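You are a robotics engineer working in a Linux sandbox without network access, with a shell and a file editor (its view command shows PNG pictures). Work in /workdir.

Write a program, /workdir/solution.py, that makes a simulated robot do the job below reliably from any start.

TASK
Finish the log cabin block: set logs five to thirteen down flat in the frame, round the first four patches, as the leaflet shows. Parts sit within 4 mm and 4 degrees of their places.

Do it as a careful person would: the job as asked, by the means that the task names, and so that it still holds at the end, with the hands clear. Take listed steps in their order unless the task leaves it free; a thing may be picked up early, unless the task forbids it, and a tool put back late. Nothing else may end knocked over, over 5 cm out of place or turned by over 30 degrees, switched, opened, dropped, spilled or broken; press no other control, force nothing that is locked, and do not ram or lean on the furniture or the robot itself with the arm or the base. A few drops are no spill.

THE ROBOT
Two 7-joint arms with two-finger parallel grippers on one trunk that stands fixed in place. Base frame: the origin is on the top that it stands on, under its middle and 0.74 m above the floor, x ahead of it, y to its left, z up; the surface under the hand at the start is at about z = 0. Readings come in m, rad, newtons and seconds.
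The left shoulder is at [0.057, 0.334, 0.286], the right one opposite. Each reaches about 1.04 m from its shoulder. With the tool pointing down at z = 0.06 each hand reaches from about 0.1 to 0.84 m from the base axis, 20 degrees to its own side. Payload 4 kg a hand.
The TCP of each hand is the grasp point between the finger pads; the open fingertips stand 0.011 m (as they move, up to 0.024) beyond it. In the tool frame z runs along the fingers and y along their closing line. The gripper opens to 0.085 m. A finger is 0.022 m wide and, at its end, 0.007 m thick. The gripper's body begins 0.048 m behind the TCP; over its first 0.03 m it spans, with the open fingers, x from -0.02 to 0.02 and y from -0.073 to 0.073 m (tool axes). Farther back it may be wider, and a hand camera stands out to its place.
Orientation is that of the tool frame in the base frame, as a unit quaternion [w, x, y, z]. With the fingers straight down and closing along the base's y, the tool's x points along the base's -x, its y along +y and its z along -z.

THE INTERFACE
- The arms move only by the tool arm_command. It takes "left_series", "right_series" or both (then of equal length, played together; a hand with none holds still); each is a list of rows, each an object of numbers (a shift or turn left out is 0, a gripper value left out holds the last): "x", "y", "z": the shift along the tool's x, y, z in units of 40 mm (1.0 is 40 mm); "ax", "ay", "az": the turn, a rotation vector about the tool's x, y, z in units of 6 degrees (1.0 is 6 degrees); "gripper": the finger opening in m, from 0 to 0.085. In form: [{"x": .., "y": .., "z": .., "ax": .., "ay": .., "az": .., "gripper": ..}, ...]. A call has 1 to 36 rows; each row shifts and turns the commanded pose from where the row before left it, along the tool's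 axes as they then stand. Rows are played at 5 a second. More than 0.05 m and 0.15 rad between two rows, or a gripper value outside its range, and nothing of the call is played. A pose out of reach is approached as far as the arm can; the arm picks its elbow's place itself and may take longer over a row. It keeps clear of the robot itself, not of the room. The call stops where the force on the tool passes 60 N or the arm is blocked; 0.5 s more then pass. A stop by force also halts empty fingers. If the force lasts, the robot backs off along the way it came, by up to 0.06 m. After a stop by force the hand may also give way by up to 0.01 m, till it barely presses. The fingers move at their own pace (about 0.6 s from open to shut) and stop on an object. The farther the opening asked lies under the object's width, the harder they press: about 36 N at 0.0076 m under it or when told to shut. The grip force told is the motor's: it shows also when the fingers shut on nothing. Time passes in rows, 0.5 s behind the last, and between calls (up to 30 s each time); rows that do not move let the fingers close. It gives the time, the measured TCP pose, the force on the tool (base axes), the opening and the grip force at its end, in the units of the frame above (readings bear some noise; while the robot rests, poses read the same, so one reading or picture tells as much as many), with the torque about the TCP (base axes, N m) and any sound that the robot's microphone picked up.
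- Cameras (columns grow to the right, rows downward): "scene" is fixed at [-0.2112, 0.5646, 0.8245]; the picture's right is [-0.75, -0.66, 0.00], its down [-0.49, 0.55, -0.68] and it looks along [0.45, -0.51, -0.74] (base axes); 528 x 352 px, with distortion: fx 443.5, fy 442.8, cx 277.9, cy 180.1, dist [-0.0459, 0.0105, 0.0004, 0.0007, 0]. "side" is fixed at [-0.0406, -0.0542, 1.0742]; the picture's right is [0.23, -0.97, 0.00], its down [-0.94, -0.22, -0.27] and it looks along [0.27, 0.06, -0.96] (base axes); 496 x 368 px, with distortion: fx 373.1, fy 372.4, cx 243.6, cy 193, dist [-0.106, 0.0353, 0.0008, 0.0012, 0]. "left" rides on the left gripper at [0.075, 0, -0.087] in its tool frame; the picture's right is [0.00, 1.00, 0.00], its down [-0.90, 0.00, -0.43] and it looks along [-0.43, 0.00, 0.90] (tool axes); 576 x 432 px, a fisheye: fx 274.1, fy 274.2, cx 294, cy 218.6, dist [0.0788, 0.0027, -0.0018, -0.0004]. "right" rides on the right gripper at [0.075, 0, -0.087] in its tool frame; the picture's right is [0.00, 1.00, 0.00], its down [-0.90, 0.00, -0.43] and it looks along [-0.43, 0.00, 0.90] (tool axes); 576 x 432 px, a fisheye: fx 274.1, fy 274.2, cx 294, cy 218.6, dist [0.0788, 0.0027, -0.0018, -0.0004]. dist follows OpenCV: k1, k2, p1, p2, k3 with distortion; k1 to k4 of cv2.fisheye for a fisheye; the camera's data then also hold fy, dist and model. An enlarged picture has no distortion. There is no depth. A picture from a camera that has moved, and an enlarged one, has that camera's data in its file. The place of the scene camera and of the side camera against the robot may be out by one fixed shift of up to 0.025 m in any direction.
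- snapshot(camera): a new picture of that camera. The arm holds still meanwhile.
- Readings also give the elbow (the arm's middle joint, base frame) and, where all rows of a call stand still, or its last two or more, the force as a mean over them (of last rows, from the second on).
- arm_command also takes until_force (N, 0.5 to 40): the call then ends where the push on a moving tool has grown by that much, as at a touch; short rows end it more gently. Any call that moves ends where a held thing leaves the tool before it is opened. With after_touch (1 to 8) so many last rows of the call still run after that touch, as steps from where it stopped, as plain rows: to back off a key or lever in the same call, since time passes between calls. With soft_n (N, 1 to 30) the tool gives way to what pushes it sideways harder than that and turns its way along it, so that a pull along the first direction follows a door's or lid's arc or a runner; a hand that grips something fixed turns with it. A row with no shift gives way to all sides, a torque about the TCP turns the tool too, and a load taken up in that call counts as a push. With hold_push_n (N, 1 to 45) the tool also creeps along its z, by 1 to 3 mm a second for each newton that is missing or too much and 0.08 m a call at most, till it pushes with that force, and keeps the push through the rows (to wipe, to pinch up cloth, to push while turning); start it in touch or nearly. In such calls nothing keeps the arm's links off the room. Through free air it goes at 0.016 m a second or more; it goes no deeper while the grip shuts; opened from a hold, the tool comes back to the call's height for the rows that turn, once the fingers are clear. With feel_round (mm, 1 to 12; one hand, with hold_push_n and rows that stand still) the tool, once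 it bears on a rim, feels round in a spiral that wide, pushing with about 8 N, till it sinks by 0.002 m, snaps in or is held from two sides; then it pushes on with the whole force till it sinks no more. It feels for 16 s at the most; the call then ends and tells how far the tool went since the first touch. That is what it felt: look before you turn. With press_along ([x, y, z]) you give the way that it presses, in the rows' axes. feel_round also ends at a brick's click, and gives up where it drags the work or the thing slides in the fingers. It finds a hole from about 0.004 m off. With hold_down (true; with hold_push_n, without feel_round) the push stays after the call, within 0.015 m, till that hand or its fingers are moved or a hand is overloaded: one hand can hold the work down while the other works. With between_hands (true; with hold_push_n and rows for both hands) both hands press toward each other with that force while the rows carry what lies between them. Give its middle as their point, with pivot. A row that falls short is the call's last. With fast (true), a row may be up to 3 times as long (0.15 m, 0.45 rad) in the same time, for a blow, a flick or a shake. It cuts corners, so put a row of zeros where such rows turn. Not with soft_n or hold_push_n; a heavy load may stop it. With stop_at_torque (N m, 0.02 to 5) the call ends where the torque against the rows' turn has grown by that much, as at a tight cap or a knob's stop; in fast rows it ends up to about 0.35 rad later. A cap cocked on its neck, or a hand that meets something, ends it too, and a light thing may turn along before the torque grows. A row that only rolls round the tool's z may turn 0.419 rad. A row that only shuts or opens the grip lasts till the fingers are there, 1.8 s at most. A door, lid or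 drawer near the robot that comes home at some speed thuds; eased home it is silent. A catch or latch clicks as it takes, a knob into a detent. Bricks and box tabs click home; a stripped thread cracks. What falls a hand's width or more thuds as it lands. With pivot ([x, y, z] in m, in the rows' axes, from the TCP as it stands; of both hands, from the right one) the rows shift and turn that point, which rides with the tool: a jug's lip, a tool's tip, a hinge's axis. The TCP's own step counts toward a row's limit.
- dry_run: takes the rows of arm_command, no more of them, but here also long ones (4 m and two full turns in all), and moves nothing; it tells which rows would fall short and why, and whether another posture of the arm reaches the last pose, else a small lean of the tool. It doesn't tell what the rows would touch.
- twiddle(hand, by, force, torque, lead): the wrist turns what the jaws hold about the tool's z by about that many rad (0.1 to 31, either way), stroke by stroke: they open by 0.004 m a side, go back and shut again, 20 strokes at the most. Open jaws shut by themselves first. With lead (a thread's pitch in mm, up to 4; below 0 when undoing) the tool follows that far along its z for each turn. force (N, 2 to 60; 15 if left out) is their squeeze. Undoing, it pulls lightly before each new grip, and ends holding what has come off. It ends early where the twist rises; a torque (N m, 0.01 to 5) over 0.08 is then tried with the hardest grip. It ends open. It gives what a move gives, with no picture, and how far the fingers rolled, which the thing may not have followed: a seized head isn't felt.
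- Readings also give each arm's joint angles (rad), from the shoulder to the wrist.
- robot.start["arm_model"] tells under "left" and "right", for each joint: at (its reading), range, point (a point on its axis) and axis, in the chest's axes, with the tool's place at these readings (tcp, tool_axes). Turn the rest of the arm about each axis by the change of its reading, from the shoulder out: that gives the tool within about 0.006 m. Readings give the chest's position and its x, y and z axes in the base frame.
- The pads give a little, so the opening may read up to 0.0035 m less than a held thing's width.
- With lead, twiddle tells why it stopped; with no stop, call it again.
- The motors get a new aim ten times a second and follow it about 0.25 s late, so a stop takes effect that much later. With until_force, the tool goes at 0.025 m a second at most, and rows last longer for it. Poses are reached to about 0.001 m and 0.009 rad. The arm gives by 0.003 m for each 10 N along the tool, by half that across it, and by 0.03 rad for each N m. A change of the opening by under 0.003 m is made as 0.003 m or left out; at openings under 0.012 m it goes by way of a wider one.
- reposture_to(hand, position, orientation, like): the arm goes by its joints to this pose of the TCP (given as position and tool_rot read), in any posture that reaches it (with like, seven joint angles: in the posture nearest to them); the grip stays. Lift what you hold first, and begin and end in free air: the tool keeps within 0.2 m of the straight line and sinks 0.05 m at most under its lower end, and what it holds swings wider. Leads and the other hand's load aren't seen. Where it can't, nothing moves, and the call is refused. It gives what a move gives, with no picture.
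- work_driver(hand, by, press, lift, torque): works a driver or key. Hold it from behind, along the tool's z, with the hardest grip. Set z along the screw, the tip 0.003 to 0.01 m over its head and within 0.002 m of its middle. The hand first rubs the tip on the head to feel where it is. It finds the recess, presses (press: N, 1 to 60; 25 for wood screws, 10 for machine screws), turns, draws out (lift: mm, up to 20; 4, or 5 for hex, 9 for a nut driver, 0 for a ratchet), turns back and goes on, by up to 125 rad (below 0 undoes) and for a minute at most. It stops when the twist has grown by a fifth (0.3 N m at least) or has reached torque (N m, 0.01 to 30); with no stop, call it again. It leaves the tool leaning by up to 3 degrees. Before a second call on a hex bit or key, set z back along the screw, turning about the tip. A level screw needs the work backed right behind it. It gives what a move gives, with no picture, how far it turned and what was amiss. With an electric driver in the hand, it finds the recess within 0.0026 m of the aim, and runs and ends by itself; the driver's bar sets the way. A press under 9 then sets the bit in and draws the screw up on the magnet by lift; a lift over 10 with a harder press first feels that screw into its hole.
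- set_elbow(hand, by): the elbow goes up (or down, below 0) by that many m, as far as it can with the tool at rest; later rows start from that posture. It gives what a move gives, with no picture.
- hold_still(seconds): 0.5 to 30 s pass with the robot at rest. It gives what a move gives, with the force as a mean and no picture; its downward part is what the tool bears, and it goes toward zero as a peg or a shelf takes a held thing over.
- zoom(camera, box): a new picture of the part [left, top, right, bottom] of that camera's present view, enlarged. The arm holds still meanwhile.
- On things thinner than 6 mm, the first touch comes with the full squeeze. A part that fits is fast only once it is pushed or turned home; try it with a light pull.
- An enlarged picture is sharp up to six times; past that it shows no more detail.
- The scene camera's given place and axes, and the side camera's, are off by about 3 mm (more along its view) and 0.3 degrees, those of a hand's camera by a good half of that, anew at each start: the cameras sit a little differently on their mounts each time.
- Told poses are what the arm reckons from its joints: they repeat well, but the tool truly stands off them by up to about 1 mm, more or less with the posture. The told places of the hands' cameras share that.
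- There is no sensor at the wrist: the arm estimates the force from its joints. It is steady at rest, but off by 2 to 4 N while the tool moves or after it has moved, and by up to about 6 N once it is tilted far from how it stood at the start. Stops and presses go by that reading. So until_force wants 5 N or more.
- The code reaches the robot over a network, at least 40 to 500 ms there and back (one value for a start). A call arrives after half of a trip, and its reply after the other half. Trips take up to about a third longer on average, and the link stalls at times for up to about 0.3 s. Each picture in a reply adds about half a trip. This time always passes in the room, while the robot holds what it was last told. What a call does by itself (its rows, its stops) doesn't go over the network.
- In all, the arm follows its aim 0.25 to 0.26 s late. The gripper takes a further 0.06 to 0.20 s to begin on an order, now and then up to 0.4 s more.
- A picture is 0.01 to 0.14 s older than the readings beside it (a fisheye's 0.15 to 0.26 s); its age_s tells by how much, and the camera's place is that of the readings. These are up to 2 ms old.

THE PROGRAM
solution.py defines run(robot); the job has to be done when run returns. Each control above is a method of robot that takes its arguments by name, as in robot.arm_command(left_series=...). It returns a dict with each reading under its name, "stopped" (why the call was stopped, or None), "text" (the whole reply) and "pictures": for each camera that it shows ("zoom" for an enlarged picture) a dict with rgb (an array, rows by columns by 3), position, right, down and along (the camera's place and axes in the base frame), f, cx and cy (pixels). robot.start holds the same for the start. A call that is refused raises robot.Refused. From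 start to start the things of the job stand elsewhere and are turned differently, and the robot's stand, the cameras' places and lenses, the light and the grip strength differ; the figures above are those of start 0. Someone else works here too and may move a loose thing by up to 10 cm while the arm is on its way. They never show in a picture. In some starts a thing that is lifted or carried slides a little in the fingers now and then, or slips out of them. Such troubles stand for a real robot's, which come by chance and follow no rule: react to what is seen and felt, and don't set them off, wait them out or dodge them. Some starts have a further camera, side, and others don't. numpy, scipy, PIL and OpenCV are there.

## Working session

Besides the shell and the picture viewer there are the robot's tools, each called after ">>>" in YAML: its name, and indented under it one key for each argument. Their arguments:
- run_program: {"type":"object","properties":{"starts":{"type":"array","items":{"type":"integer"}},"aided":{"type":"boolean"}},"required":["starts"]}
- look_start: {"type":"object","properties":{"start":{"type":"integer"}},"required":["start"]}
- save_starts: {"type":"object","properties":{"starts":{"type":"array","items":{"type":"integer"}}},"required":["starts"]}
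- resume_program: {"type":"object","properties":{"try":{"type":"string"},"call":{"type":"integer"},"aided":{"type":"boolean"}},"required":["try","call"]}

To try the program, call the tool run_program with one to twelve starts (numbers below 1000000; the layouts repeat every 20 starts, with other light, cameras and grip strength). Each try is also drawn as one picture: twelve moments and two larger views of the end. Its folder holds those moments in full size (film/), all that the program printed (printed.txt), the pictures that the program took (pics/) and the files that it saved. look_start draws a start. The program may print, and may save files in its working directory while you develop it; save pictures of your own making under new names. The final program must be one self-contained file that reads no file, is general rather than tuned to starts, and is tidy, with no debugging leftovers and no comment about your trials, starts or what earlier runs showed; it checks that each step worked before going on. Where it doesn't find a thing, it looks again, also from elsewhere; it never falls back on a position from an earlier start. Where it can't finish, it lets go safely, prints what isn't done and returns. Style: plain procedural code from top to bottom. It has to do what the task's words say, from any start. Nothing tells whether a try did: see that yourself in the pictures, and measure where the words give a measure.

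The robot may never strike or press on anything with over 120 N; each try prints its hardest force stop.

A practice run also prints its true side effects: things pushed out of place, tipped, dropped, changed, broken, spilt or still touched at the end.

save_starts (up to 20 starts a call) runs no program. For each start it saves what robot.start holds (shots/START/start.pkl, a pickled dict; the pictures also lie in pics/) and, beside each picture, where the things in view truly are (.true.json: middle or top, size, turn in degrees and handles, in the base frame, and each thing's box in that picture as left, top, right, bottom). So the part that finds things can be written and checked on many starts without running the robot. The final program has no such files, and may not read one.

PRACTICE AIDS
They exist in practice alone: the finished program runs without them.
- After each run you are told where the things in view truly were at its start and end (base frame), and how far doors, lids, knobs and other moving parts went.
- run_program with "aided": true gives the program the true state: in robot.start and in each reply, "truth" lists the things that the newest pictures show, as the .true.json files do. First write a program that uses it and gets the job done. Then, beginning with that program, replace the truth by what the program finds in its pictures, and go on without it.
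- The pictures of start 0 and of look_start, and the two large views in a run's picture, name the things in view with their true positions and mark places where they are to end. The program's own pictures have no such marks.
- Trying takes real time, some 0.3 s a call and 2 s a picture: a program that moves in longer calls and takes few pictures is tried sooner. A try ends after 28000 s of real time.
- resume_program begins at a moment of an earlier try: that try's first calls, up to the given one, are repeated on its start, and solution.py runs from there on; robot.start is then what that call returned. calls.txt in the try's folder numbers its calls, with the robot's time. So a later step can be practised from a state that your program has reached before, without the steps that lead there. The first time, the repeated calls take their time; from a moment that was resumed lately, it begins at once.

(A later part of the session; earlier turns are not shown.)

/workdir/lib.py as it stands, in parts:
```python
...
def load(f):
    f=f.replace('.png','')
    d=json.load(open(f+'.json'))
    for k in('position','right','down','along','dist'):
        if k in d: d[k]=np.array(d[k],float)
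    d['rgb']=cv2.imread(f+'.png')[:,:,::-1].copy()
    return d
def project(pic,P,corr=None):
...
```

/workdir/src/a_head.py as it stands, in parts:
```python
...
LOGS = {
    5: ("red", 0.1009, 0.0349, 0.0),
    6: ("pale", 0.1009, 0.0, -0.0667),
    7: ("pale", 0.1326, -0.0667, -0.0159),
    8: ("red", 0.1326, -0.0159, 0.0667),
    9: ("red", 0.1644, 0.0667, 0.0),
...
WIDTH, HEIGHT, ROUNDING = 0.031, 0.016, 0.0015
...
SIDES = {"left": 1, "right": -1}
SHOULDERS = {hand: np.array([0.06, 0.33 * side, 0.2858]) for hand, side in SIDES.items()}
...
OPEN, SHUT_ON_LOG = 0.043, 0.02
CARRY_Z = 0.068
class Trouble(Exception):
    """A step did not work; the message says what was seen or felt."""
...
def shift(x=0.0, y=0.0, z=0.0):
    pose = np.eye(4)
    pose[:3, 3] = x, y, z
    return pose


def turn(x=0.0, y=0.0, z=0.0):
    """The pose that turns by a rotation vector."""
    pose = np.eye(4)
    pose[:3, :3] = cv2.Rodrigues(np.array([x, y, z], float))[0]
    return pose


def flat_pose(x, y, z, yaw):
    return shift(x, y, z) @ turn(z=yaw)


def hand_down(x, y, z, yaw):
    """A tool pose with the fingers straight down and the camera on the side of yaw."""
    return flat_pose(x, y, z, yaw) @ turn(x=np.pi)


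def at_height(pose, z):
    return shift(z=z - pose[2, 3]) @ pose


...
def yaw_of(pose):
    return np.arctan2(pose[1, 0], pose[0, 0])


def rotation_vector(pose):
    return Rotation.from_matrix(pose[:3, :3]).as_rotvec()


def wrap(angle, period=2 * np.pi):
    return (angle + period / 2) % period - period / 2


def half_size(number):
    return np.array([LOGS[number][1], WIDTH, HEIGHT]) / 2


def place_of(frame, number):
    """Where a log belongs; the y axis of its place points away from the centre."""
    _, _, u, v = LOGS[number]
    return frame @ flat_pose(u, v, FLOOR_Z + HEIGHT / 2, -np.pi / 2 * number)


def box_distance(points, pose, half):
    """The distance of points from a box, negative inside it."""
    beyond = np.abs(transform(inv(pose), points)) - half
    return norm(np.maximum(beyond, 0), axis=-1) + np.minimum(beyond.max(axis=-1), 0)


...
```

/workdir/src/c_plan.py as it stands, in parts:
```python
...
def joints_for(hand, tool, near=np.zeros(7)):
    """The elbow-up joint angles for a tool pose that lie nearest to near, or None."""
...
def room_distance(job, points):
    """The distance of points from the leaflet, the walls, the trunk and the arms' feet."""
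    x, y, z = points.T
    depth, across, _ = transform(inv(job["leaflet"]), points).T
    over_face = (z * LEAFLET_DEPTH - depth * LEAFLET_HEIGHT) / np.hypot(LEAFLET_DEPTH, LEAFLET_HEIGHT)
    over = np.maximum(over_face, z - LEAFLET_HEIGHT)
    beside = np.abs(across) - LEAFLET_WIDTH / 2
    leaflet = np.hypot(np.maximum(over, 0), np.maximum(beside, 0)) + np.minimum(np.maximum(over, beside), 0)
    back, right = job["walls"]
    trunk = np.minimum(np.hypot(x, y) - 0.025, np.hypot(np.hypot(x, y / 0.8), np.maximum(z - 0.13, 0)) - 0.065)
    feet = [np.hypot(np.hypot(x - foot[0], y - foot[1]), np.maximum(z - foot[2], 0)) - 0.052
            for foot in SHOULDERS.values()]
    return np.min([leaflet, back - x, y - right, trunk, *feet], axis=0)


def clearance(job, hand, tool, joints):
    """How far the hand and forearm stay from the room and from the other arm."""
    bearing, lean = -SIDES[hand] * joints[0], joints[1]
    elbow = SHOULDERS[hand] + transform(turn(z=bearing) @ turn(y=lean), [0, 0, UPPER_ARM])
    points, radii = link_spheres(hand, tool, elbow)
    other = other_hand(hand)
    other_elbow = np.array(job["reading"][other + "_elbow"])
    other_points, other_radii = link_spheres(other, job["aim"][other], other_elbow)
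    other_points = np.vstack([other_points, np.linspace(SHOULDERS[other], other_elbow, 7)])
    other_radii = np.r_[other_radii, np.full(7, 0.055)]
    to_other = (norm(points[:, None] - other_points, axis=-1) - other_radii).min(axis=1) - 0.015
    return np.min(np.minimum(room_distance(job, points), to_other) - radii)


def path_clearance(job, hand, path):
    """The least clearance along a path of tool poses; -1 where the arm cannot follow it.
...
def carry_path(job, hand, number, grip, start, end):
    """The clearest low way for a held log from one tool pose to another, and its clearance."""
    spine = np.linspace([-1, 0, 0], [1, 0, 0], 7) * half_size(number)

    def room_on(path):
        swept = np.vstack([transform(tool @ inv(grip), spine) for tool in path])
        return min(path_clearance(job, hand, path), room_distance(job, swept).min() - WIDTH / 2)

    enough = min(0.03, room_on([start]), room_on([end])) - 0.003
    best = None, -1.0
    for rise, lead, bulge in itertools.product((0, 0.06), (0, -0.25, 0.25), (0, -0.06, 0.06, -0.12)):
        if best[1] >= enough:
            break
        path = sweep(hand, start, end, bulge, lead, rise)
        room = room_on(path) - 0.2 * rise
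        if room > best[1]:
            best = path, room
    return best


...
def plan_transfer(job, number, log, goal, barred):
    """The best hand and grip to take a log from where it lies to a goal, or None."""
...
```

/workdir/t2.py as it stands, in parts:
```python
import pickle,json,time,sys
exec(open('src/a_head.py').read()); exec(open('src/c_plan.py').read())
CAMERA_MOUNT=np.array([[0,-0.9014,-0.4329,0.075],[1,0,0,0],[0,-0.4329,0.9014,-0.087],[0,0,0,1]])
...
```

View /workdir/v/a.png

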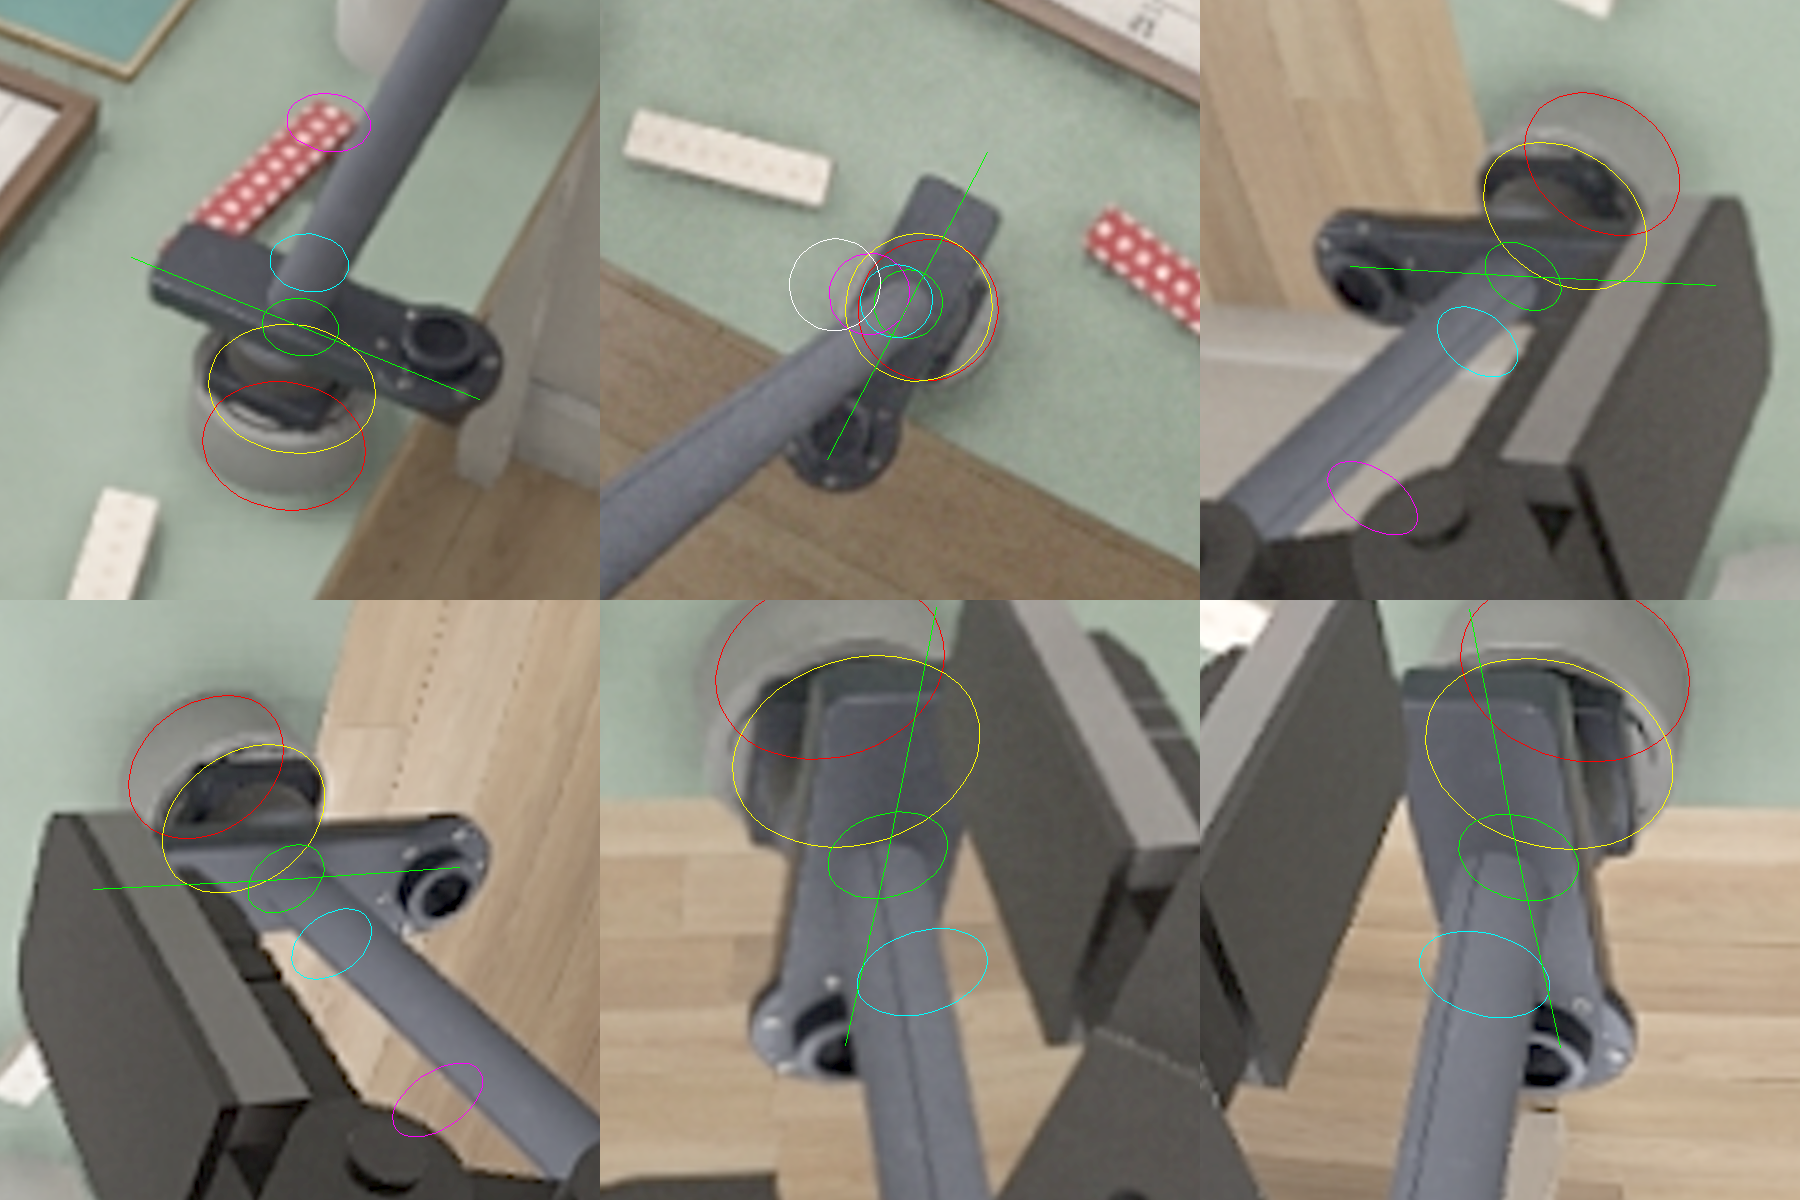

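```bash
cd /workdir; python3 - <<'EOF'
s=open('src/c_plan.py').read()
a=s.index('    trunk = np.minimum'); b=s.index('def clearance')
s=s[:a]+'''    pole = np.hypot(x + 0.24 * (z - 0.11), y) - 0.02
    bracket = box_distance(points, shift(-0.012, 0, 0.1), [0.098, 0.024, 0.024])
    posts = [np.hypot(np.hypot(x - top[0], y - top[1]), np.maximum(z - top[2], 0)) - 0.05
             for top in ([0, 0, 0.06], *SHOULDERS.values())]
    return np.min([leaflet, back - x, y - right, pole, bracket, *posts], axis=0)


'''+s[b:]
open('src/c_plan.py','w').write(s)
EOF
python3 t2.py
```

```text
0 0.8
1 8.7 7:NONE 9l(-0.01, 15.0, 0.023, 0.0801, 0.61, 2.7)
2 0.5
3 0.9 12r(0.0, 15.0, 0.025, 0.1773, 0.69, 2.4)
4 0.6
5 0.8
6 1.1 7l(0.03, -30.0, 0.049, 0.0195, 0.45, 9.2)
7 7.1 6l(-0.01, 15.0, 0.025, 0.0166, 0.6, 2.4)
8 0.9
9 4.0 7l(0.02, -20.0, 0.033, 0.0188, 0.4, 5.2) 12r(0.0, 15.0, 0.028, 0.1768, 0.71, 2.5)
10 0.7
11 12.9 9:NONE 10r(0.0, -10.0, 0.013, 0.1308, 0.55, 3.5)
12 0.6 9r(0.0, 15.0, 0.022, 0.0684, 0.36, 2.2)
13 1.1 9l(0.0, 5.0, 0.016, 0.0798, 0.7, 2.6)
14 1.6 7r(-0.01, 15.0, 0.004, 0.1087, 0.52, 5.3) 9l(0.0, 25.0, 0.036, 0.0801, 0.6, 3.8)
15 7.9 8l(0.01, 0.0, 0.007, 0.1195, 0.55, 3.1)
16 0.5
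17 1.2 9l(-0.01, 0.0, 0.019, 0.0801, 0.71, 2.2)
18 0.6
19 0.5
```

```bash
cd /workdir; cat > t4.py <<'EOF'
from lib import *
import pickle,itertools
L=pickle.load(open('runs/008_start32/log.pkl','rb'))
pics=[load('shots/4/pics/000_scene'),load('shots/4/pics/000_side'),L[0]['pic'],L[1]['pic'],L[2]['pic'],L[6]['pic']]
ims=[]
t=np.linspace(0,2*np.pi,40)
for p in pics:
    c=project(p,np.array([0,0,0.12])); K=4; x0,y0=int(c[0])-60,int(c[1])-60
    im=cv2.warpAffine(p['rgb'],np.array([[K,0,-x0*K],[0,K,-y0*K]],float),(480,480),flags=cv2.INTER_CUBIC)
    im=np.clip(255*(im/255)**0.6,0,255).astype(np.uint8)
    def dr(P,col): cv2.polylines(im,[((project(p,P)-[x0,y0])*K).round().astype(np.int32)],False,col,1)
    for z,col in((0.092,(255,0,0)),(0.116,(0,255,0))):
        dr(np.array([[.08,.022,z],[.08,-.022,z],[-.1,-.022,z],[-.1,.022,z],[.08,.022,z]]),col)
    for z in(0.15,0.25,0.35): dr(np.c_[.018*np.cos(t)-0.24*(z-.11),.018*np.sin(t),t*0+z],(255,255,0))
    ims.append(im)
cv2.imwrite('v/a.png',np.vstack([np.hstack(ims[:3]),np.hstack(ims[3:])])[:,:,::-1])
EOF
python3 t4.py
```

```text
(no output)
```

View /workdir/v/a.png

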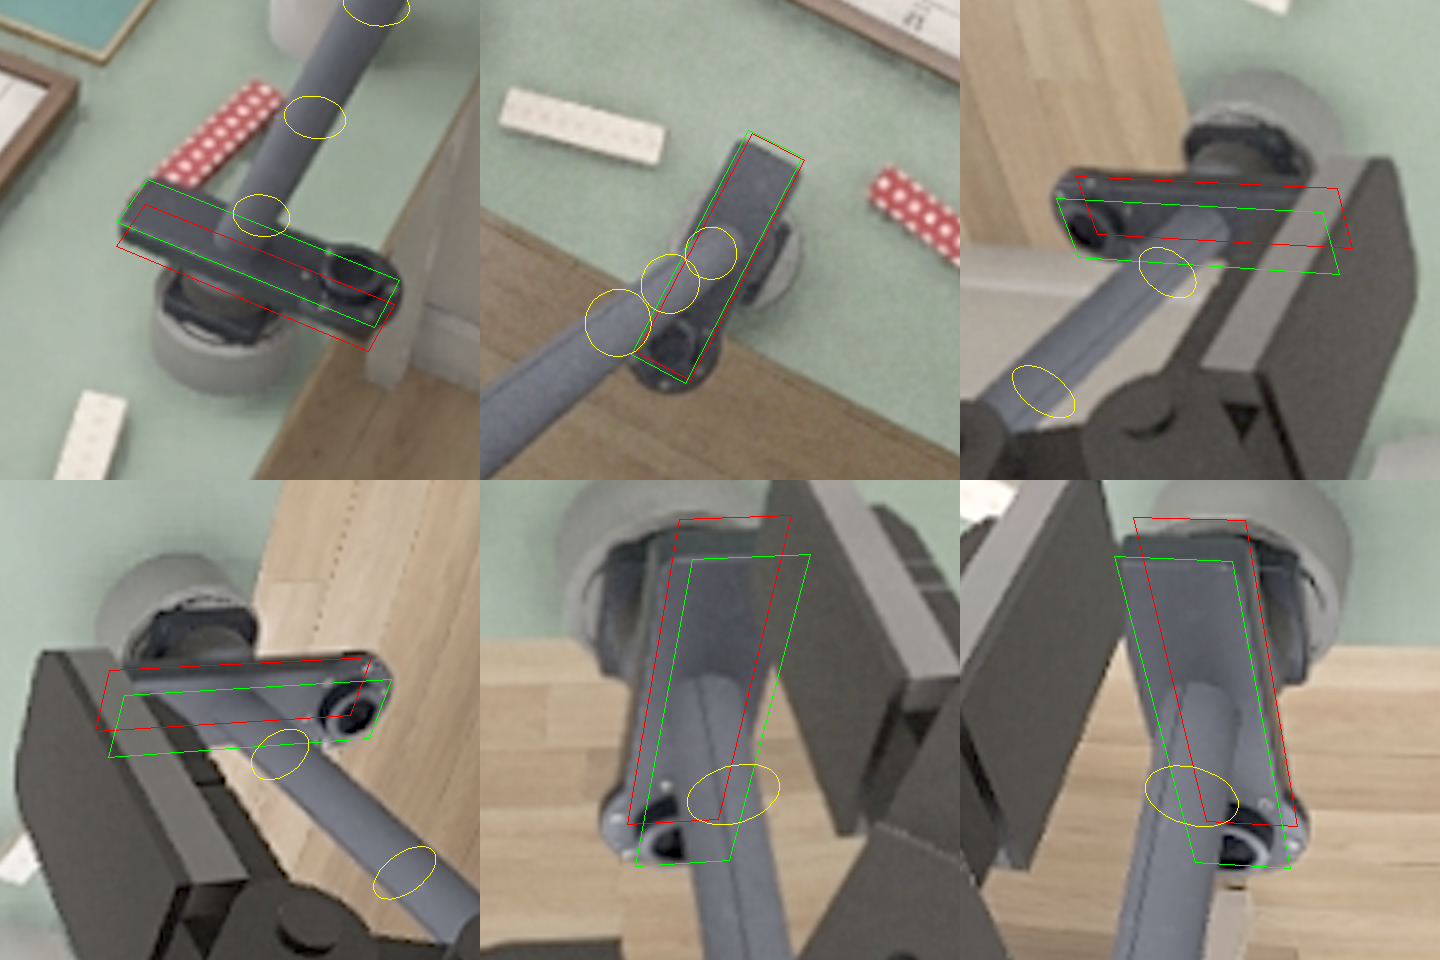

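```bash
cd /workdir; python3 - <<'EOF'
s=open('src/c_plan.py').read()
s=s.replace("shift(-0.012, 0, 0.1), [0.098, 0.024, 0.024])","shift(-0.015, 0, 0.104), [0.094, 0.023, 0.012])")
s=s.replace("    spine = np.linspace([-1, 0, 0], [1, 0, 0], 7) * half_size(number)\n","    outline = np.array(list(itertools.product(np.linspace(-1, 1, 5), (-1, 1), (-1, 1)))) * half_size(number)\n")
s=s.replace("inv(grip), spine)","inv(grip), outline)").replace("room_distance(job, swept).min() - WIDTH / 2)","room_distance(job, swept).min())")
open('src/c_plan.py','w').write(s)
EOF
python3 t2.py
cat > src/d_move.py <<'EOF'


# ---------------------------------------------------------------- moving

def other_hand(hand):
    return "left" if hand == "right" else "right"


def measured_tool(job, hand):
    w, x, y, z = job["reading"][hand + "_tool_rot"]
    pose = shift(*job["reading"][hand + "_position"])
    pose[:3, :3] = Rotation.from_quat([x, y, z, w]).as_matrix()
    return pose


def rows_through(start, path, step):
    """The rows that take the tool through a path in straight pieces."""
    rows, pose = [], start
    for goal in path:
        travel, rotation = goal[:3, 3] - pose[:3, 3], rotation_vector(inv(pose) @ goal)
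        count = int(max(norm(travel) / step, norm(rotation) / 0.12)) + 1
        for _ in range(count):
            numbers = np.r_[pose[:3, :3].T @ travel / 0.04, rotation / np.radians(6)] / count
            rows.append(dict(zip(("x", "y", "z", "ax", "ay", "az"), numbers.tolist())))
            pose = shift(*travel / count) @ pose @ turn(*rotation / count)
    return rows


def move(job, hand, path, step=0.025, **options):
    """Moves the tool through a path; tells whether it arrived."""
    rows = rows_through(job["aim"][hand], path, step)
    for first in range(0, len(rows), 36):
        job["reading"] = job["robot"].arm_command(**{hand + "_series": rows[first:first + 36]}, **options)
        if job["reading"]["stopped"] or "out of reach" in job["reading"]["text"]:
            break
    tool = measured_tool(job, hand)
    arrived = not job["reading"]["stopped"] and norm(tool[:3, 3] - path[-1][:3, 3]) < 0.004
    job["aim"][hand] = path[-1] if arrived else tool
    return arrived


def set_opening(job, hand, opening):
    job["reading"] = job["robot"].arm_command(**{hand + "_series": [{"gripper": opening}]})


def holds_log(job, hand):
    return abs(job["reading"][hand + "_width"] - WIDTH) < 0.004 and job["reading"][hand + "_grasp_force"] > 8


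def reposture(job, hand, tool):
    """Goes by the joints into the elbow-up posture at a tool pose; tells whether it arrived."""
    x, y, z, w = Rotation.from_matrix(tool[:3, :3]).as_quat()
    like = np.clip(joints_for(hand, tool), -3.04, 3.04)
    try:
        job["reading"] = job["robot"].reposture_to(
            hand=hand, position=tool[:3, 3].tolist(), orientation=[w, x, y, z], like=like.tolist())
    except job["robot"].Refused:
        return False
    arrived = not job["reading"]["stopped"] and norm(measured_tool(job, hand)[:3, 3] - tool[:3, 3]) < 0.004
    job["aim"][hand] = tool if arrived else measured_tool(job, hand)
    return arrived


def poses_above(job, hand, tool):
    """The clear poses straight above a tool pose, the highest first."""
    column = [at_height(tool, z) for z in (0.3, 0.25, 0.2, 0.16, 0.13) if z > tool[2, 3]] + [tool]
    return [pose for index, pose in enumerate(column) if path_clearance(job, hand, column[index:]) > 0]


def rise(job, hand):
    """Lifts the hand straight up out of the things on the table."""
    tool = job["aim"][hand]
    clear = poses_above(job, hand, tool)
    goal = clear[0] if clear else at_height(tool, max(tool[2, 3], 0.15))
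    if goal[2, 3] > tool[2, 3] + 0.005:
        move(job, hand, [goal], step=0.035)


def go_to(job, hand, tool):
    """Brings the empty hand to a tool pose from above; tells whether it arrived."""
    rise(job, hand)
    for above in poses_above(job, hand, tool):
        if reposture(job, hand, above):
            return above is tool or move(job, hand, [tool], step=0.035)
    return False


def park(job, hand):
    """Takes the hand high over its own half of the table, from where its camera sees all of it."""
    side = SIDES[hand]
    tool = hand_down(0.34, 0.3 * side, 0.5, side * np.pi / 2)
    if norm(job["aim"][hand] - tool) < 0.01:
        return True
    rise(job, hand)
    parked = reposture(job, hand, tool)
    set_opening(job, hand, 0.085)
    return parked
EOF
cat > src/x_aided1.py <<'EOF'

import pickle, time, traceback
CAMERA_MOUNT=np.array([[0,-0.9014,-0.4329,0.075],[1,0,0,0],[0,-0.4329,0.9014,-0.087],[0,0,0,1]])
NAMES={5:'dotted log',6:'pale dotted log',7:'pale flowered log',8:'checked log',9:'flowered log',10:'pale striped log',11:'plain log',12:'dark striped log',13:'dark leafy log'}
class Rec:
    def __init__(s,robot): s.r=robot; s.start=robot.start; s.Refused=robot.Refused; s.log=[]; s.T={}; s.tag=''; s.note(robot.start)
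    def note(s,r):
        for t in r.get('truth') or []: s.T[t['name']]=t
    def __getattr__(s,name):
        def f(**kw):
            try: r=getattr(s.r,name)(**kw)
            except s.r.Refused as ex:
                s.log.append(dict(call=name,tag=s.tag,kw=kw,refused=str(ex))); raise
            s.note(r); s.log.append(dict(call=name,tag=s.tag,kw=kw,reply={k:v for k,v in r.items() if k!='pictures'})); return r
        return f
def tp(t): return flat_pose(*t['centre'],np.radians(t['yaw']))
def see(job):
    T=job['robot'].T; lf=T['log cabin leaflet']
    job['frame']=at_height(tp(T['block frame']),0)
    job['logs']={n:tp(T[k]) for n,k in NAMES.items() if n not in job['laid'] and k in T}
    job['leaflet']=at_height(tp(lf),0)@turn(z=np.pi/2)@shift(-0.0965)
    job['walls']=(lf['centre'][0]+0.11,T['teal log tray']['centre'][1]-0.27)
def snap(job,hand,tag):
    R=job['robot']; R.tag=tag
    job['reading']=R.hold_still(seconds=0.5); R.snapshot(camera=hand); see(job)
def same_way(old,new):
    return new if abs(wrap(yaw_of(new)-yaw_of(old)))<np.pi/2 else new@turn(z=np.pi)
def lay(job,n,barred):
    R=job['robot']
    log=job['logs'][n]
    plan=plan_transfer(job,n,log,place_of(job['frame'],n),barred)
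    if plan is None: raise Trouble('no plan')
    hand,grip=plan['hand'],plan['grip']; job['hand']=hand
    R.log.append(dict(call='plan',tag=f'{n}',plan=plan))
    R.tag=f'{n} approach'
    set_opening(job,hand,OPEN)
    if not go_to(job,hand,shift(z=0.08)@log@grip):
        barred.append((hand,log@grip)); raise Trouble('approach failed')
    snap(job,hand,f'{n} hover')
    new=same_way(log,job['logs'][n])
    if norm(new-log)>0.03: raise Trouble('moved')
    log=new
    move(job,hand,[shift(z=0.02)@log@grip]); snap(job,hand,f'{n} pregrip')
    new=same_way(log,job['logs'][n])
    if norm(new-log)>0.01: raise Trouble('moved late')
    R.tag=f'{n} descend'
    if not move(job,hand,[log@grip],step=0.005,until_force=8):
        barred.append((hand,log@grip)); raise Trouble('descend stopped')
    set_opening(job,hand,SHUT_ON_LOG)
    if not holds_log(job,hand): raise Trouble('no grip')
    R.tag=f'{n} lift'
    if not move(job,hand,[at_height(log,CARRY_Z)@grip],step=0.012): raise Trouble('lift stopped')
    snap(job,hand,f'{n} lifted')
    goal=place_of(job['frame'],n)
    path,room=carry_path(job,hand,n,grip,job['aim'][hand],at_height(goal,CARRY_Z)@turn(z=plan['end_for_end'])@grip)
    R.tag=f'{n} carry'
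    if not move(job,hand,path[1:]):
        raise Trouble('carry stopped')
    snap(job,hand,f'{n} over')
    if not holds_log(job,hand): raise Trouble('lost')
    goal=place_of(job['frame'],n); G=turn(z=plan['end_for_end'])@grip
    R.tag=f'{n} lower'
    if not move(job,hand,[goal@shift(0,0.003,0.021)@G],step=0.012): raise Trouble('lower stopped')
    snap(job,hand,f'{n} entry')
    goal=place_of(job['frame'],n)
    depth=0.006+0.003*abs(grip[0,2])
    R.tag=f'{n} enter'
    if not move(job,hand,[goal@shift(0,0.003,0.0105)@G,goal@shift(0,-0.0005,0.0105)@G,goal@shift(0,-0.0005,depth+0.001)@G],step=0.003,until_force=8): print('enter stopped',n)
    R.tag=f'{n} release'
    set_opening(job,hand,OPEN)
    move(job,hand,[shift(z=0.07)@job['aim'][hand]]); snap(job,hand,f'{n} laid')
    d=inv(goal)@same_way(goal,tp(R.T[NAMES[n]]))
    ok=norm(d[:2,3])<0.004 and abs(d[2,3])<0.002
    if not ok: print(n,'off',(d[:3,3]*1e3).round(1),R.T[NAMES[n]]['tilt'])
    job['laid'].append(n)
def run(robot):
    R=Rec(robot); t0=time.time()
    job=dict(robot=R,reading=robot.start,laid=[],aim={})
    for h in SIDES: job['aim'][h]=measured_tool(job,h)
    try:
        for h,g in SIDES.items():
            if not reposture(job,h,hand_down(0.34,0.3*g,0.5,g*np.pi/2)): print('park failed',h)
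        for h in SIDES: snap(job,h,'survey')
        for h,g in SIDES.items():
            R.tag='cal'
            for yaw in(-np.pi/2*g,0,np.pi/2*g):
                t=hand_down(*job['frame'][:2,3],0.19,yaw)
                if joints_for(h,t) is not None and reposture(job,h,t): snap(job,h,'cal')
            park(job,h)
        for n in LOGS:
            barred=[]
            for attempt in range(4):
                try: lay(job,n,barred)
                except Trouble as ex:
                    print(n,ex,str(job['reading']['stopped'])[:60])
                    if job.get('hand'):
                        snap(job,job['hand'],f'{n} trouble'); set_opening(job,job['hand'],OPEN)
                R.tag=f'{n} park'
                if job.get('hand'):
                    if not park(job,job['hand']): print('park failed')
                    snap(job,job['hand'],f'{n} survey')
                if n in job['laid']: break
    except Exception: traceback.print_exc()
    pickle.dump(R.log,open('log.pkl','wb')); print('real',round(time.time()-t0),'clock',job['reading']['clock'])
EOF
cat src/a_head.py src/c_plan.py src/d_move.py src/x_aided1.py > solution.py
```

```text
0 0.9
1 1.7 9l(-0.01, 15.0, 0.023, 0.0801, 0.61, 2.7)
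2 0.7
3 0.8 12r(0.0, 15.0, 0.025, 0.1773, 0.69, 2.4)
4 0.6
5 0.8
6 1.2 7l(0.03, -30.0, 0.049, 0.0195, 0.45, 9.2)
7 5.6 6l(-0.01, 15.0, 0.025, 0.0166, 0.6, 2.4)
8 1.0
9 3.6 7l(0.02, -20.0, 0.038, 0.0188, 0.4, 5.2) 12r(0.0, 15.0, 0.028, 0.1768, 0.71, 2.5)
10 0.7
11 2.3 10r(0.0, -10.0, 0.013, 0.1308, 0.55, 3.5)
12 0.7 9r(0.0, 15.0, 0.022, 0.0684, 0.36, 2.2)
13 1.4 9l(0.0, 5.0, 0.016, 0.0798, 0.7, 2.6)
14 1.9 7r(-0.02, 10.0, 0.009, 0.1125, 0.51, 4.6) 9l(0.0, 25.0, 0.036, 0.0801, 0.6, 3.8)
15 8.7 8l(0.01, 0.0, 0.007, 0.1195, 0.55, 3.1)
16 0.6
17 1.3 9l(-0.01, 0.0, 0.019, 0.0801, 0.71, 2.2)
18 0.7
19 0.5
```

>>> run_program:
  starts: [40,41]
  aided: true

```text
start 40: the program ran to its end; ended at 702 s after 391 calls; force stops 0; side effects: none; picture: runs/009_start40/film.png
truly, at the start (base frame, m): block frame middle [0.314, 0.064, 0.017], turned -88.0 degrees; pale flowered log middle [0.225, 0.366, 0.016], turned -88.0 degrees; dark striped log middle [0.287, 0.374, 0.016], turned -91.0 degrees; dotted log middle [0.349, 0.366, 0.016], turned -89.0 degrees; pale striped log middle [0.412, 0.338, 0.016], turned -85.0 degrees; checked log middle [0.475, 0.412, 0.016], turned 97.0 degrees; flowered log middle [0.194, -0.281, 0.016], turned 105.0 degrees; pale dotted log middle [0.292, -0.276, 0.016], turned -76.0 degrees; dark leafy log middle [0.354, -0.267, 0.016], turned -74.0 degrees; plain log middle [0.412, -0.243, 0.016], turned -77.0 degrees; blue log tray middle [0.349, 0.37, 0.006], turned -90.0 degrees; log cabin leaflet middle [0.633, 0.015, 0.133], turned -90.0 degrees; teal log tray middle [0.323, -0.272, 0.006], turned -75.0 degrees
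truly, at the end (base frame, m): block frame middle [0.314, 0.064, 0.017], turned -88.0 degrees; pale flowered log middle [0.296, 0.13, 0.026], turned 2.0 degrees; dark striped log middle [0.411, 0.084, 0.026], turned -88.0 degrees; dotted log middle [0.316, 0.03, 0.026], turned -179.0 degrees; pale striped log middle [0.217, 0.061, 0.026], turned 92.0 degrees; checked log middle [0.459, 0.217, 0.008], turned -6.0 degrees; flowered log middle [0.317, -0.002, 0.026], turned -178.0 degrees; pale dotted log middle [0.248, 0.062, 0.026], turned -88.0 degrees; dark leafy log middle [0.332, -0.058, 0.036], turned 159.0 degrees; plain log middle [0.295, 0.162, 0.026], turned 2.0 degrees
8 carry stopped stopped in row 23 (left hand): the held thing left the tool;
8 no grip None
8 no grip None
8 no grip None
13 carry stopped stopped in row 18 (right hand): the held thing left the tool
13 carry stopped stopped in row 32 (right hand): the held thing left the tool
13 lift stopped stopped in row 3 (left hand): the held thing left the tool; 
13 lift stopped stopped in row 2 (left hand): the held thing left the tool; 
real 901 clock 701.9

start 41: the program ran to its end; ended at 630 s after 367 calls; force stops 0; side effects: none; picture: runs/009_start41/film.png
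truly, at the start (base frame, m): block frame middle [0.351, -0.048, 0.017], turned -90.0 degrees; pale flowered log middle [0.13, 0.019, 0.008], turned -131.0 degrees; dark striped log middle [0.256, 0.294, 0.016], turned -91.0 degrees; dotted log middle [0.339, 0.227, 0.016], turned 86.0 degrees; pale striped log middle [0.411, 0.274, 0.016], turned -92.0 degrees; checked log middle [0.473, 0.266, 0.016], turned -89.0 degrees; flowered log middle [0.253, -0.343, 0.016], turned -86.0 degrees; pale dotted log middle [0.315, -0.332, 0.016], turned -89.0 degrees; dark leafy log middle [0.377, -0.338, 0.016], turned -87.0 degrees; plain log middle [0.438, -0.327, 0.016], turned -90.0 degrees; log cabin leaflet middle [0.634, -0.002, 0.133], turned -90.0 degrees; blue log tray middle [0.349, 0.27, 0.006], turned -90.0 degrees; teal log tray middle [0.346, -0.335, 0.006], turned -88.0 degrees
truly, at the end (base frame, m): block frame middle [0.351, -0.048, 0.017], turned -90.0 degrees; pale flowered log middle [0.336, 0.018, 0.026], turned 0.0 degrees; dark striped log middle [0.449, -0.033, 0.026], turned -90.0 degrees; dotted log middle [0.351, -0.083, 0.026], turned 180.0 degrees; pale striped log middle [0.253, -0.048, 0.026], turned 90.0 degrees; checked log middle [0.415, -0.033, 0.034], turned -90.0 degrees; flowered log middle [0.351, -0.114, 0.026], turned 180.0 degrees; pale dotted log middle [0.336, -0.197, 0.016], turned 2.0 degrees; dark leafy log middle [0.351, -0.147, 0.026], turned -180.0 degrees; plain log middle [0.335, 0.049, 0.026], turned 0.0 degrees
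6 carry stopped stopped in row 20 (right hand): the held thing left the tool
6 no plan None
6 no plan None
6 no plan None
8 carry stopped stopped in row 20 (left hand): the held thing left the tool;
8 no grip None
8 no grip None
8 no grip None
11 lift stopped stopped in row 5 (right hand): the held thing left the tool;
real 852 clock 630.0
```

```bash
cd /workdir; cat > lg.py <<'EOF'
import pickle,sys,numpy as np
NAMES={5:'dotted log',6:'pale dotted log',7:'pale flowered log',8:'checked log',9:'flowered log',10:'pale striped log',11:'plain log',12:'dark striped log',13:'dark leafy log'}
L=pickle.load(open(f'runs/{sys.argv[1]}/log.pkl','rb')); want=sys.argv[2:]
hand='left';i=0
for e in L:
    if e['call']=='plan':
        hand=e['plan']['hand']
        if not want or e['tag'] in want: print('PLAN',e['tag'],hand,[float(x) for x in e['plan'].get('info',[])])
        continue
    if 'reply' not in e and 'refused' not in e: continue
    i+=1
    n=e['tag'].split()[0] if e['tag'] else ''
    if want and n not in want: continue
    if 'refused' in e: print(i,e['tag'],e['call'],'REFUSED',e['refused'][:100]); continue
    r=e['reply']
    if e['call'] in('snapshot','hold_still') and 'trouble' not in e['tag']: continue
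    t=[t for t in r.get('truth') or [] if n.isdigit() and t['name']==NAMES[int(n)]]
    print(i,e['tag'],e['call'][:4],r.get('clock'),r.get(hand+'_position'),'w',r.get(hand+'_width'),r.get(hand+'_grasp_force'),'q3',(r.get(hand+'_joint angles') or [0]*7)[2],'|',*[(t['centre'],t['yaw'],t['tilt']) for t in t],(r.get('stopped') or '')[:40])
EOF
python3 lg.py 009_start40 8 13 | grep -v park | cut -c1-190
```

```text
PLAN 8 left [0.0, 0.0, 0.04, 0.0248, 0.43, 0.0]
118 8 approach arm_ 235.1 [0.3398, 0.3002, 0.4999] w 0.0429 0.0 q3 0.098 | ([0.475, 0.412, 0.016], 97.0, 0) 
119 8 approach repo 237.7 [0.4751, 0.4119, 0.3] w 0.0429 0.0 q3 0.007 | ([0.475, 0.412, 0.016], 97.0, 0) 
120 8 approach arm_ 239.5 [0.4752, 0.4123, 0.1205] w 0.0429 0.1 q3 0.024 | ([0.475, 0.412, 0.016], 97.0, 0) 
123 8 hover arm_ 242.2 [0.4748, 0.4118, 0.0609] w 0.0429 0.1 q3 0.003 | ([0.475, 0.412, 0.016], 97.0, 0) 
126 8 descend arm_ 245.2 [0.4746, 0.412, 0.0412] w 0.0429 0.0 q3 0.007 | ([0.475, 0.412, 0.016], 97.0, 0) 
127 8 descend arm_ 246.4 [0.4742, 0.4119, 0.0412] w 0.0307 36.8 q3 0.007 | ([0.475, 0.412, 0.016], 97.0, 0) 
128 8 lift arm_ 248.1 [0.475, 0.4114, 0.0935] w 0.0307 36.8 q3 0.016 | ([0.475, 0.412, 0.069], 97.0, 0) 
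131 8 carry arm_ 254.4 [0.4501, 0.1989, 0.0934] w 0.0198 0.0 q3 -0.532 | ([0.457, 0.222, 0.014], -7.0, 163) stopped in row 23 (left hand): the held 
132 8 trouble hold 255.6 [0.4502, 0.1987, 0.0936] w 0.0198 0.2 q3 -0.532 | ([0.457, 0.222, 0.014], -7.0, 163) 
133 8 trouble snap None None w None None q3 0 | ([0.457, 0.222, 0.014], -7.0, 163) 
134 8 trouble arm_ 257.1 [0.4501, 0.1987, 0.0935] w 0.0429 0.1 q3 -0.532 | ([0.457, 0.222, 0.014], -7.0, 163) 
PLAN 8 left [0.01, 0.0, 0.033, 0.0117, 0.43, 0.5]
140 8 approach arm_ 268.4 [0.3402, 0.2998, 0.5] w 0.0429 0.0 q3 -0.246 | ([0.457, 0.222, 0.014], -7.0, 163) 
141 8 approach repo 273.6 [0.4669, 0.2211, 0.2999] w 0.0429 0.1 q3 -0.026 | ([0.457, 0.222, 0.014], -7.0, 163) 
142 8 approach arm_ 275.5 [0.4669, 0.2208, 0.1194] w 0.0429 0.1 q3 -0.026 | ([0.457, 0.222, 0.014], -7.0, 163) 
145 8 hover arm_ 278.1 [0.4673, 0.2207, 0.0593] w 0.0429 0.1 q3 -0.021 | ([0.457, 0.222, 0.014], -7.0, 163) 
148 8 descend arm_ 281.1 [0.4668, 0.2209, 0.0392] w 0.0429 0.0 q3 -0.019 | ([0.457, 0.222, 0.014], -7.0, 163) 
149 8 descend arm_ 282.4 [0.4676, 0.221, 0.0418] w 0.0208 2.4 q3 -0.021 | ([0.457, 0.219, 0.014], -7.0, 152) 
150 8 trouble hold 283.6 [0.4676, 0.2209, 0.0418] w 0.0208 2.2 q3 -0.021 | ([0.457, 0.219, 0.014], -7.0, 152) 
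151 8 trouble snap None None w None None q3 0 | ([0.457, 0.219, 0.014], -7.0, 152) 
152 8 trouble arm_ 285.4 [0.4678, 0.2209, 0.0418] w 0.0432 0.1 q3 -0.021 | ([0.457, 0.219, 0.013], -7.0, 154) 
PLAN 8 left [0.01, 0.0, 0.033, 0.0116, 0.43, 0.5]
158 8 approach arm_ 297.1 [0.3397, 0.2997, 0.5002] w 0.0432 0.2 q3 0.084 | ([0.457, 0.219, 0.013], -7.0, 154) 
159 8 approach repo 302.4 [0.4672, 0.2178, 0.3] w 0.0432 0.1 q3 -0.049 | ([0.457, 0.219, 0.013], -7.0, 154) 
160 8 approach arm_ 304.2 [0.4671, 0.2183, 0.1177] w 0.0432 0.0 q3 -0.012 | ([0.457, 0.219, 0.013], -7.0, 154) 
163 8 hover arm_ 306.9 [0.4669, 0.2174, 0.0582] w 0.0432 0.1 q3 -0.009 | ([0.457, 0.219, 0.013], -7.0, 154) 
166 8 descend arm_ 309.9 [0.4665, 0.2175, 0.0378] w 0.0432 0.0 q3 -0.009 | ([0.457, 0.219, 0.013], -7.0, 154) 
167 8 descend arm_ 311.6 [0.4672, 0.2173, 0.0411] w 0.0221 9.0 q3 -0.012 | ([0.457, 0.215, 0.014], -7.0, 152) 
168 8 trouble hold 312.8 [0.4674, 0.2172, 0.0411] w 0.0221 8.8 q3 -0.012 | ([0.457, 0.215, 0.014], -7.0, 152) 
169 8 trouble snap None None w None None q3 0 | ([0.457, 0.215, 0.014], -7.0, 152) 
170 8 trouble arm_ 315.1 [0.4677, 0.2177, 0.0426] w 0.0435 0.1 q3 -0.01 | ([0.458, 0.216, 0.013], -7.0, 156) 
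PLAN 8 left [0.01, 0.0, 0.032, 0.0125, 0.43, 0.5]
176 8 approach arm_ 326.8 [0.3401, 0.3, 0.4997] w 0.0432 0.0 q3 0.099 | ([0.458, 0.216, 0.013], -7.0, 156) 
177 8 approach repo 332.1 [0.4681, 0.2149, 0.2996] w 0.0432 0.0 q3 -0.033 | ([0.458, 0.216, 0.013], -7.0, 156) 
178 8 approach arm_ 333.9 [0.4681, 0.2151, 0.1179] w 0.0432 0.1 q3 -0.031 | ([0.458, 0.216, 0.013], -7.0, 156) 
181 8 hover arm_ 336.6 [0.4683, 0.2145, 0.0577] w 0.0432 0.1 q3 -0.026 | ([0.458, 0.216, 0.013], -7.0, 156) 
184 8 descend arm_ 339.6 [0.4679, 0.2145, 0.0385] w 0.0432 0.0 q3 -0.024 | ([0.458, 0.216, 0.013], -7.0, 156) 
185 8 descend arm_ 340.9 [0.469, 0.2165, 0.0411] w 0.0224 8.3 q3 -0.023 | ([0.458, 0.215, 0.014], -8.0, 151) 
186 8 trouble hold 342.0 [0.4691, 0.2165, 0.041] w 0.0224 9.1 q3 -0.023 | ([0.459, 0.215, 0.014], -8.0, 151) 
187 8 trouble snap None None w None None q3 0 | ([0.459, 0.215, 0.014], -8.0, 151) 
188 8 trouble arm_ 344.4 [0.469, 0.217, 0.0425] w 0.0435 0.0 q3 -0.024 | ([0.459, 0.217, 0.008], -6.0, 180) 
PLAN 13 right [0.01, 5.0, 0.04, 0.193, 0.42, 0.9]
310 13 approach arm_ 540.5 [0.3401, -0.3003, 0.5001] w 0.0435 0.0 q3 0.052 | ([0.354, -0.267, 0.016], -74.0, 0) 
311 13 approach repo 543.2 [0.3566, -0.2743, 0.3002] w 0.0432 0.1 q3 -0.045 | ([0.354, -0.267, 0.016], -74.0, 0) 
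312 13 approach arm_ 545.2 [0.3557, -0.2746, 0.122] w 0.0435 0.1 q3 -0.028 | ([0.354, -0.267, 0.016], -74.0, 0) 
315 13 hover arm_ 547.9 [0.3557, -0.2744, 0.0618] w 0.0432 0.0 q3 0.023 | ([0.354, -0.267, 0.016], -74.0, 0) 
318 13 descend arm_ 550.9 [0.3563, -0.2746, 0.0415] w 0.0435 0.1 q3 0.045 | ([0.354, -0.267, 0.016], -74.0, 0) 
319 13 descend arm_ 552.0 [0.3564, -0.2748, 0.0415] w 0.0307 35.7 q3 0.047 | ([0.355, -0.267, 0.016], -74.0, 0) 
320 13 lift arm_ 553.6 [0.3556, -0.2751, 0.094] w 0.0307 36.0 q3 0.007 | ([0.354, -0.267, 0.069], -74.0, 0) 
323 13 carry arm_ 559.1 [0.386, -0.166, 0.0937] w 0.0205 0.1 q3 -0.475 | ([0.38, -0.18, 0.018], 11.0, 1) stopped in row 18 (right hand): the held
324 13 trouble hold 560.2 [0.3859, -0.1661, 0.0936] w 0.0205 0.0 q3 -0.475 | ([0.38, -0.18, 0.018], 11.0, 1) 
325 13 trouble snap None None w None None q3 0 | ([0.38, -0.18, 0.018], 11.0, 1) 
326 13 trouble arm_ 561.7 [0.386, -0.166, 0.0937] w 0.0435 0.1 q3 -0.475 | ([0.38, -0.18, 0.018], 11.0, 1) 
PLAN 13 right [0.01, 5.0, 0.04, 0.0834, 0.42, 0.9]
332 13 approach arm_ 572.5 [0.3399, -0.3001, 0.4999] w 0.0435 0.1 q3 -0.014 | ([0.38, -0.18, 0.018], 11.0, 1) 
333 13 approach repo 577.4 [0.3878, -0.178, 0.2999] w 0.0435 0.0 q3 -0.065 | ([0.38, -0.18, 0.018], 11.0, 1) 
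334 13 approach arm_ 579.3 [0.387, -0.1789, 0.124] w 0.0435 0.1 q3 -0.014 | ([0.38, -0.18, 0.018], 11.0, 1) 
337 13 hover arm_ 581.9 [0.3873, -0.1785, 0.0644] w 0.0435 0.1 q3 -0.002 | ([0.38, -0.18, 0.018], 11.0, 1) 
340 13 descend arm_ 585.0 [0.3875, -0.1783, 0.0439] w 0.0435 0.1 q3 0.005 | ([0.38, -0.18, 0.018], 11.0, 1) 
341 13 descend arm_ 586.2 [0.3876, -0.1782, 0.0443] w 0.0307 37.5 q3 0.003 | ([0.38, -0.18, 0.018], 11.0, 1) 
342 13 lift arm_ 587.9 [0.3881, -0.1788, 0.0943] w 0.0307 37.8 q3 -0.009 | ([0.38, -0.181, 0.068], 11.0, 1) 
345 13 carry arm_ 596.1 [0.3187, -0.0433, 0.0937] w 0.0195 0.1 q3 -0.831 | ([0.334, -0.048, 0.038], 158.0, 8) stopped in row 32 (right hand): the held
346 13 trouble hold 597.2 [0.3186, -0.0433, 0.0937] w 0.0195 0.1 q3 -0.831 | ([0.334, -0.048, 0.038], 158.0, 8) 
347 13 trouble snap None None w None None q3 0 | ([0.334, -0.048, 0.038], 158.0, 8) 
348 13 trouble arm_ 598.9 [0.3187, -0.0433, 0.0937] w 0.0435 0.1 q3 -0.831 | ([0.334, -0.048, 0.038], 158.0, 8) 
PLAN 13 left [0.01, 5.0, 0.03, 0.0077, 0.49, 0.9]
354 13 approach arm_ 615.2 [0.34, 0.2997, 0.4994] w 0.0432 0.0 q3 0.182 | ([0.334, -0.048, 0.038], 158.0, 8) 
355 13 approach repo 628.3 [0.3263, -0.0456, 0.3001] w 0.0432 0.1 q3 -0.016 | ([0.334, -0.048, 0.038], 158.0, 8) 
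356 13 approach arm_ 630.0 [0.3263, -0.0453, 0.1441] w 0.0432 0.1 q3 -0.016 | ([0.334, -0.048, 0.038], 158.0, 8) 
359 13 hover arm_ 632.6 [0.3266, -0.0447, 0.0843] w 0.0432 0.1 q3 -0.033 | ([0.334, -0.048, 0.038], 158.0, 8) 
362 13 descend arm_ 635.5 [0.3263, -0.045, 0.0643] w 0.0432 0.1 q3 -0.016 | ([0.334, -0.048, 0.038], 158.0, 8) 
363 13 descend arm_ 636.6 [0.3264, -0.0455, 0.0667] w 0.0285 30.8 q3 -0.021 | ([0.334, -0.049, 0.039], 158.0, 12) 
364 13 lift arm_ 637.6 [0.3259, -0.0444, 0.0892] w 0.0205 0.0 q3 -0.026 | ([0.333, -0.053, 0.037], 159.0, 8) stopped in row 3 (left hand): the held t
365 13 trouble hold 638.8 [0.326, -0.0444, 0.089] w 0.0205 0.1 q3 -0.026 | ([0.333, -0.053, 0.037], 159.0, 8) 
366 13 trouble snap None None w None None q3 0 | ([0.333, -0.053, 0.037], 159.0, 8) 
367 13 trouble arm_ 640.3 [0.326, -0.0444, 0.089] w 0.0432 0.1 q3 -0.026 | ([0.333, -0.053, 0.037], 159.0, 8) 
PLAN 13 left [0.01, 5.0, 0.031, 0.0077, 0.49, 0.9]
373 13 approach arm_ 659.5 [0.3401, 0.3005, 0.5001] w 0.0429 0.1 q3 0.113 | ([0.333, -0.053, 0.037], 159.0, 8) 
374 13 approach repo 672.6 [0.3252, -0.0501, 0.3001] w 0.0429 0.0 q3 -0.017 | ([0.333, -0.053, 0.037], 159.0, 8) 
375 13 approach arm_ 674.3 [0.3257, -0.0499, 0.1427] w 0.0429 0.1 q3 -0.03 | ([0.333, -0.053, 0.037], 159.0, 8) 
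378 13 hover arm_ 676.9 [0.3248, -0.0493, 0.0829] w 0.0429 0.1 q3 -0.019 | ([0.333, -0.053, 0.037], 159.0, 8) 
381 13 descend arm_ 679.8 [0.325, -0.0499, 0.0628] w 0.0429 0.0 q3 -0.026 | ([0.333, -0.053, 0.037], 159.0, 8) 
382 13 descend arm_ 681.0 [0.3251, -0.0508, 0.0662] w 0.0291 30.7 q3 -0.028 | ([0.333, -0.054, 0.038], 159.0, 13) 
383 13 lift arm_ 681.9 [0.3248, -0.0499, 0.083] w 0.0195 0.1 q3 -0.031 | ([0.332, -0.058, 0.036], 159.0, 8) stopped in row 2 (left hand): the held t
384 13 trouble hold 683.1 [0.3247, -0.0499, 0.0831] w 0.0195 0.0 q3 -0.031 | ([0.332, -0.058, 0.036], 159.0, 8) 
385 13 trouble snap None None w None None q3 0 | ([0.332, -0.058, 0.036], 159.0, 8) 
386 13 trouble arm_ 684.4 [0.3247, -0.0499, 0.083] w 0.0429 0.1 q3 -0.031 | ([0.332, -0.058, 0.036], 159.0, 8) 
```

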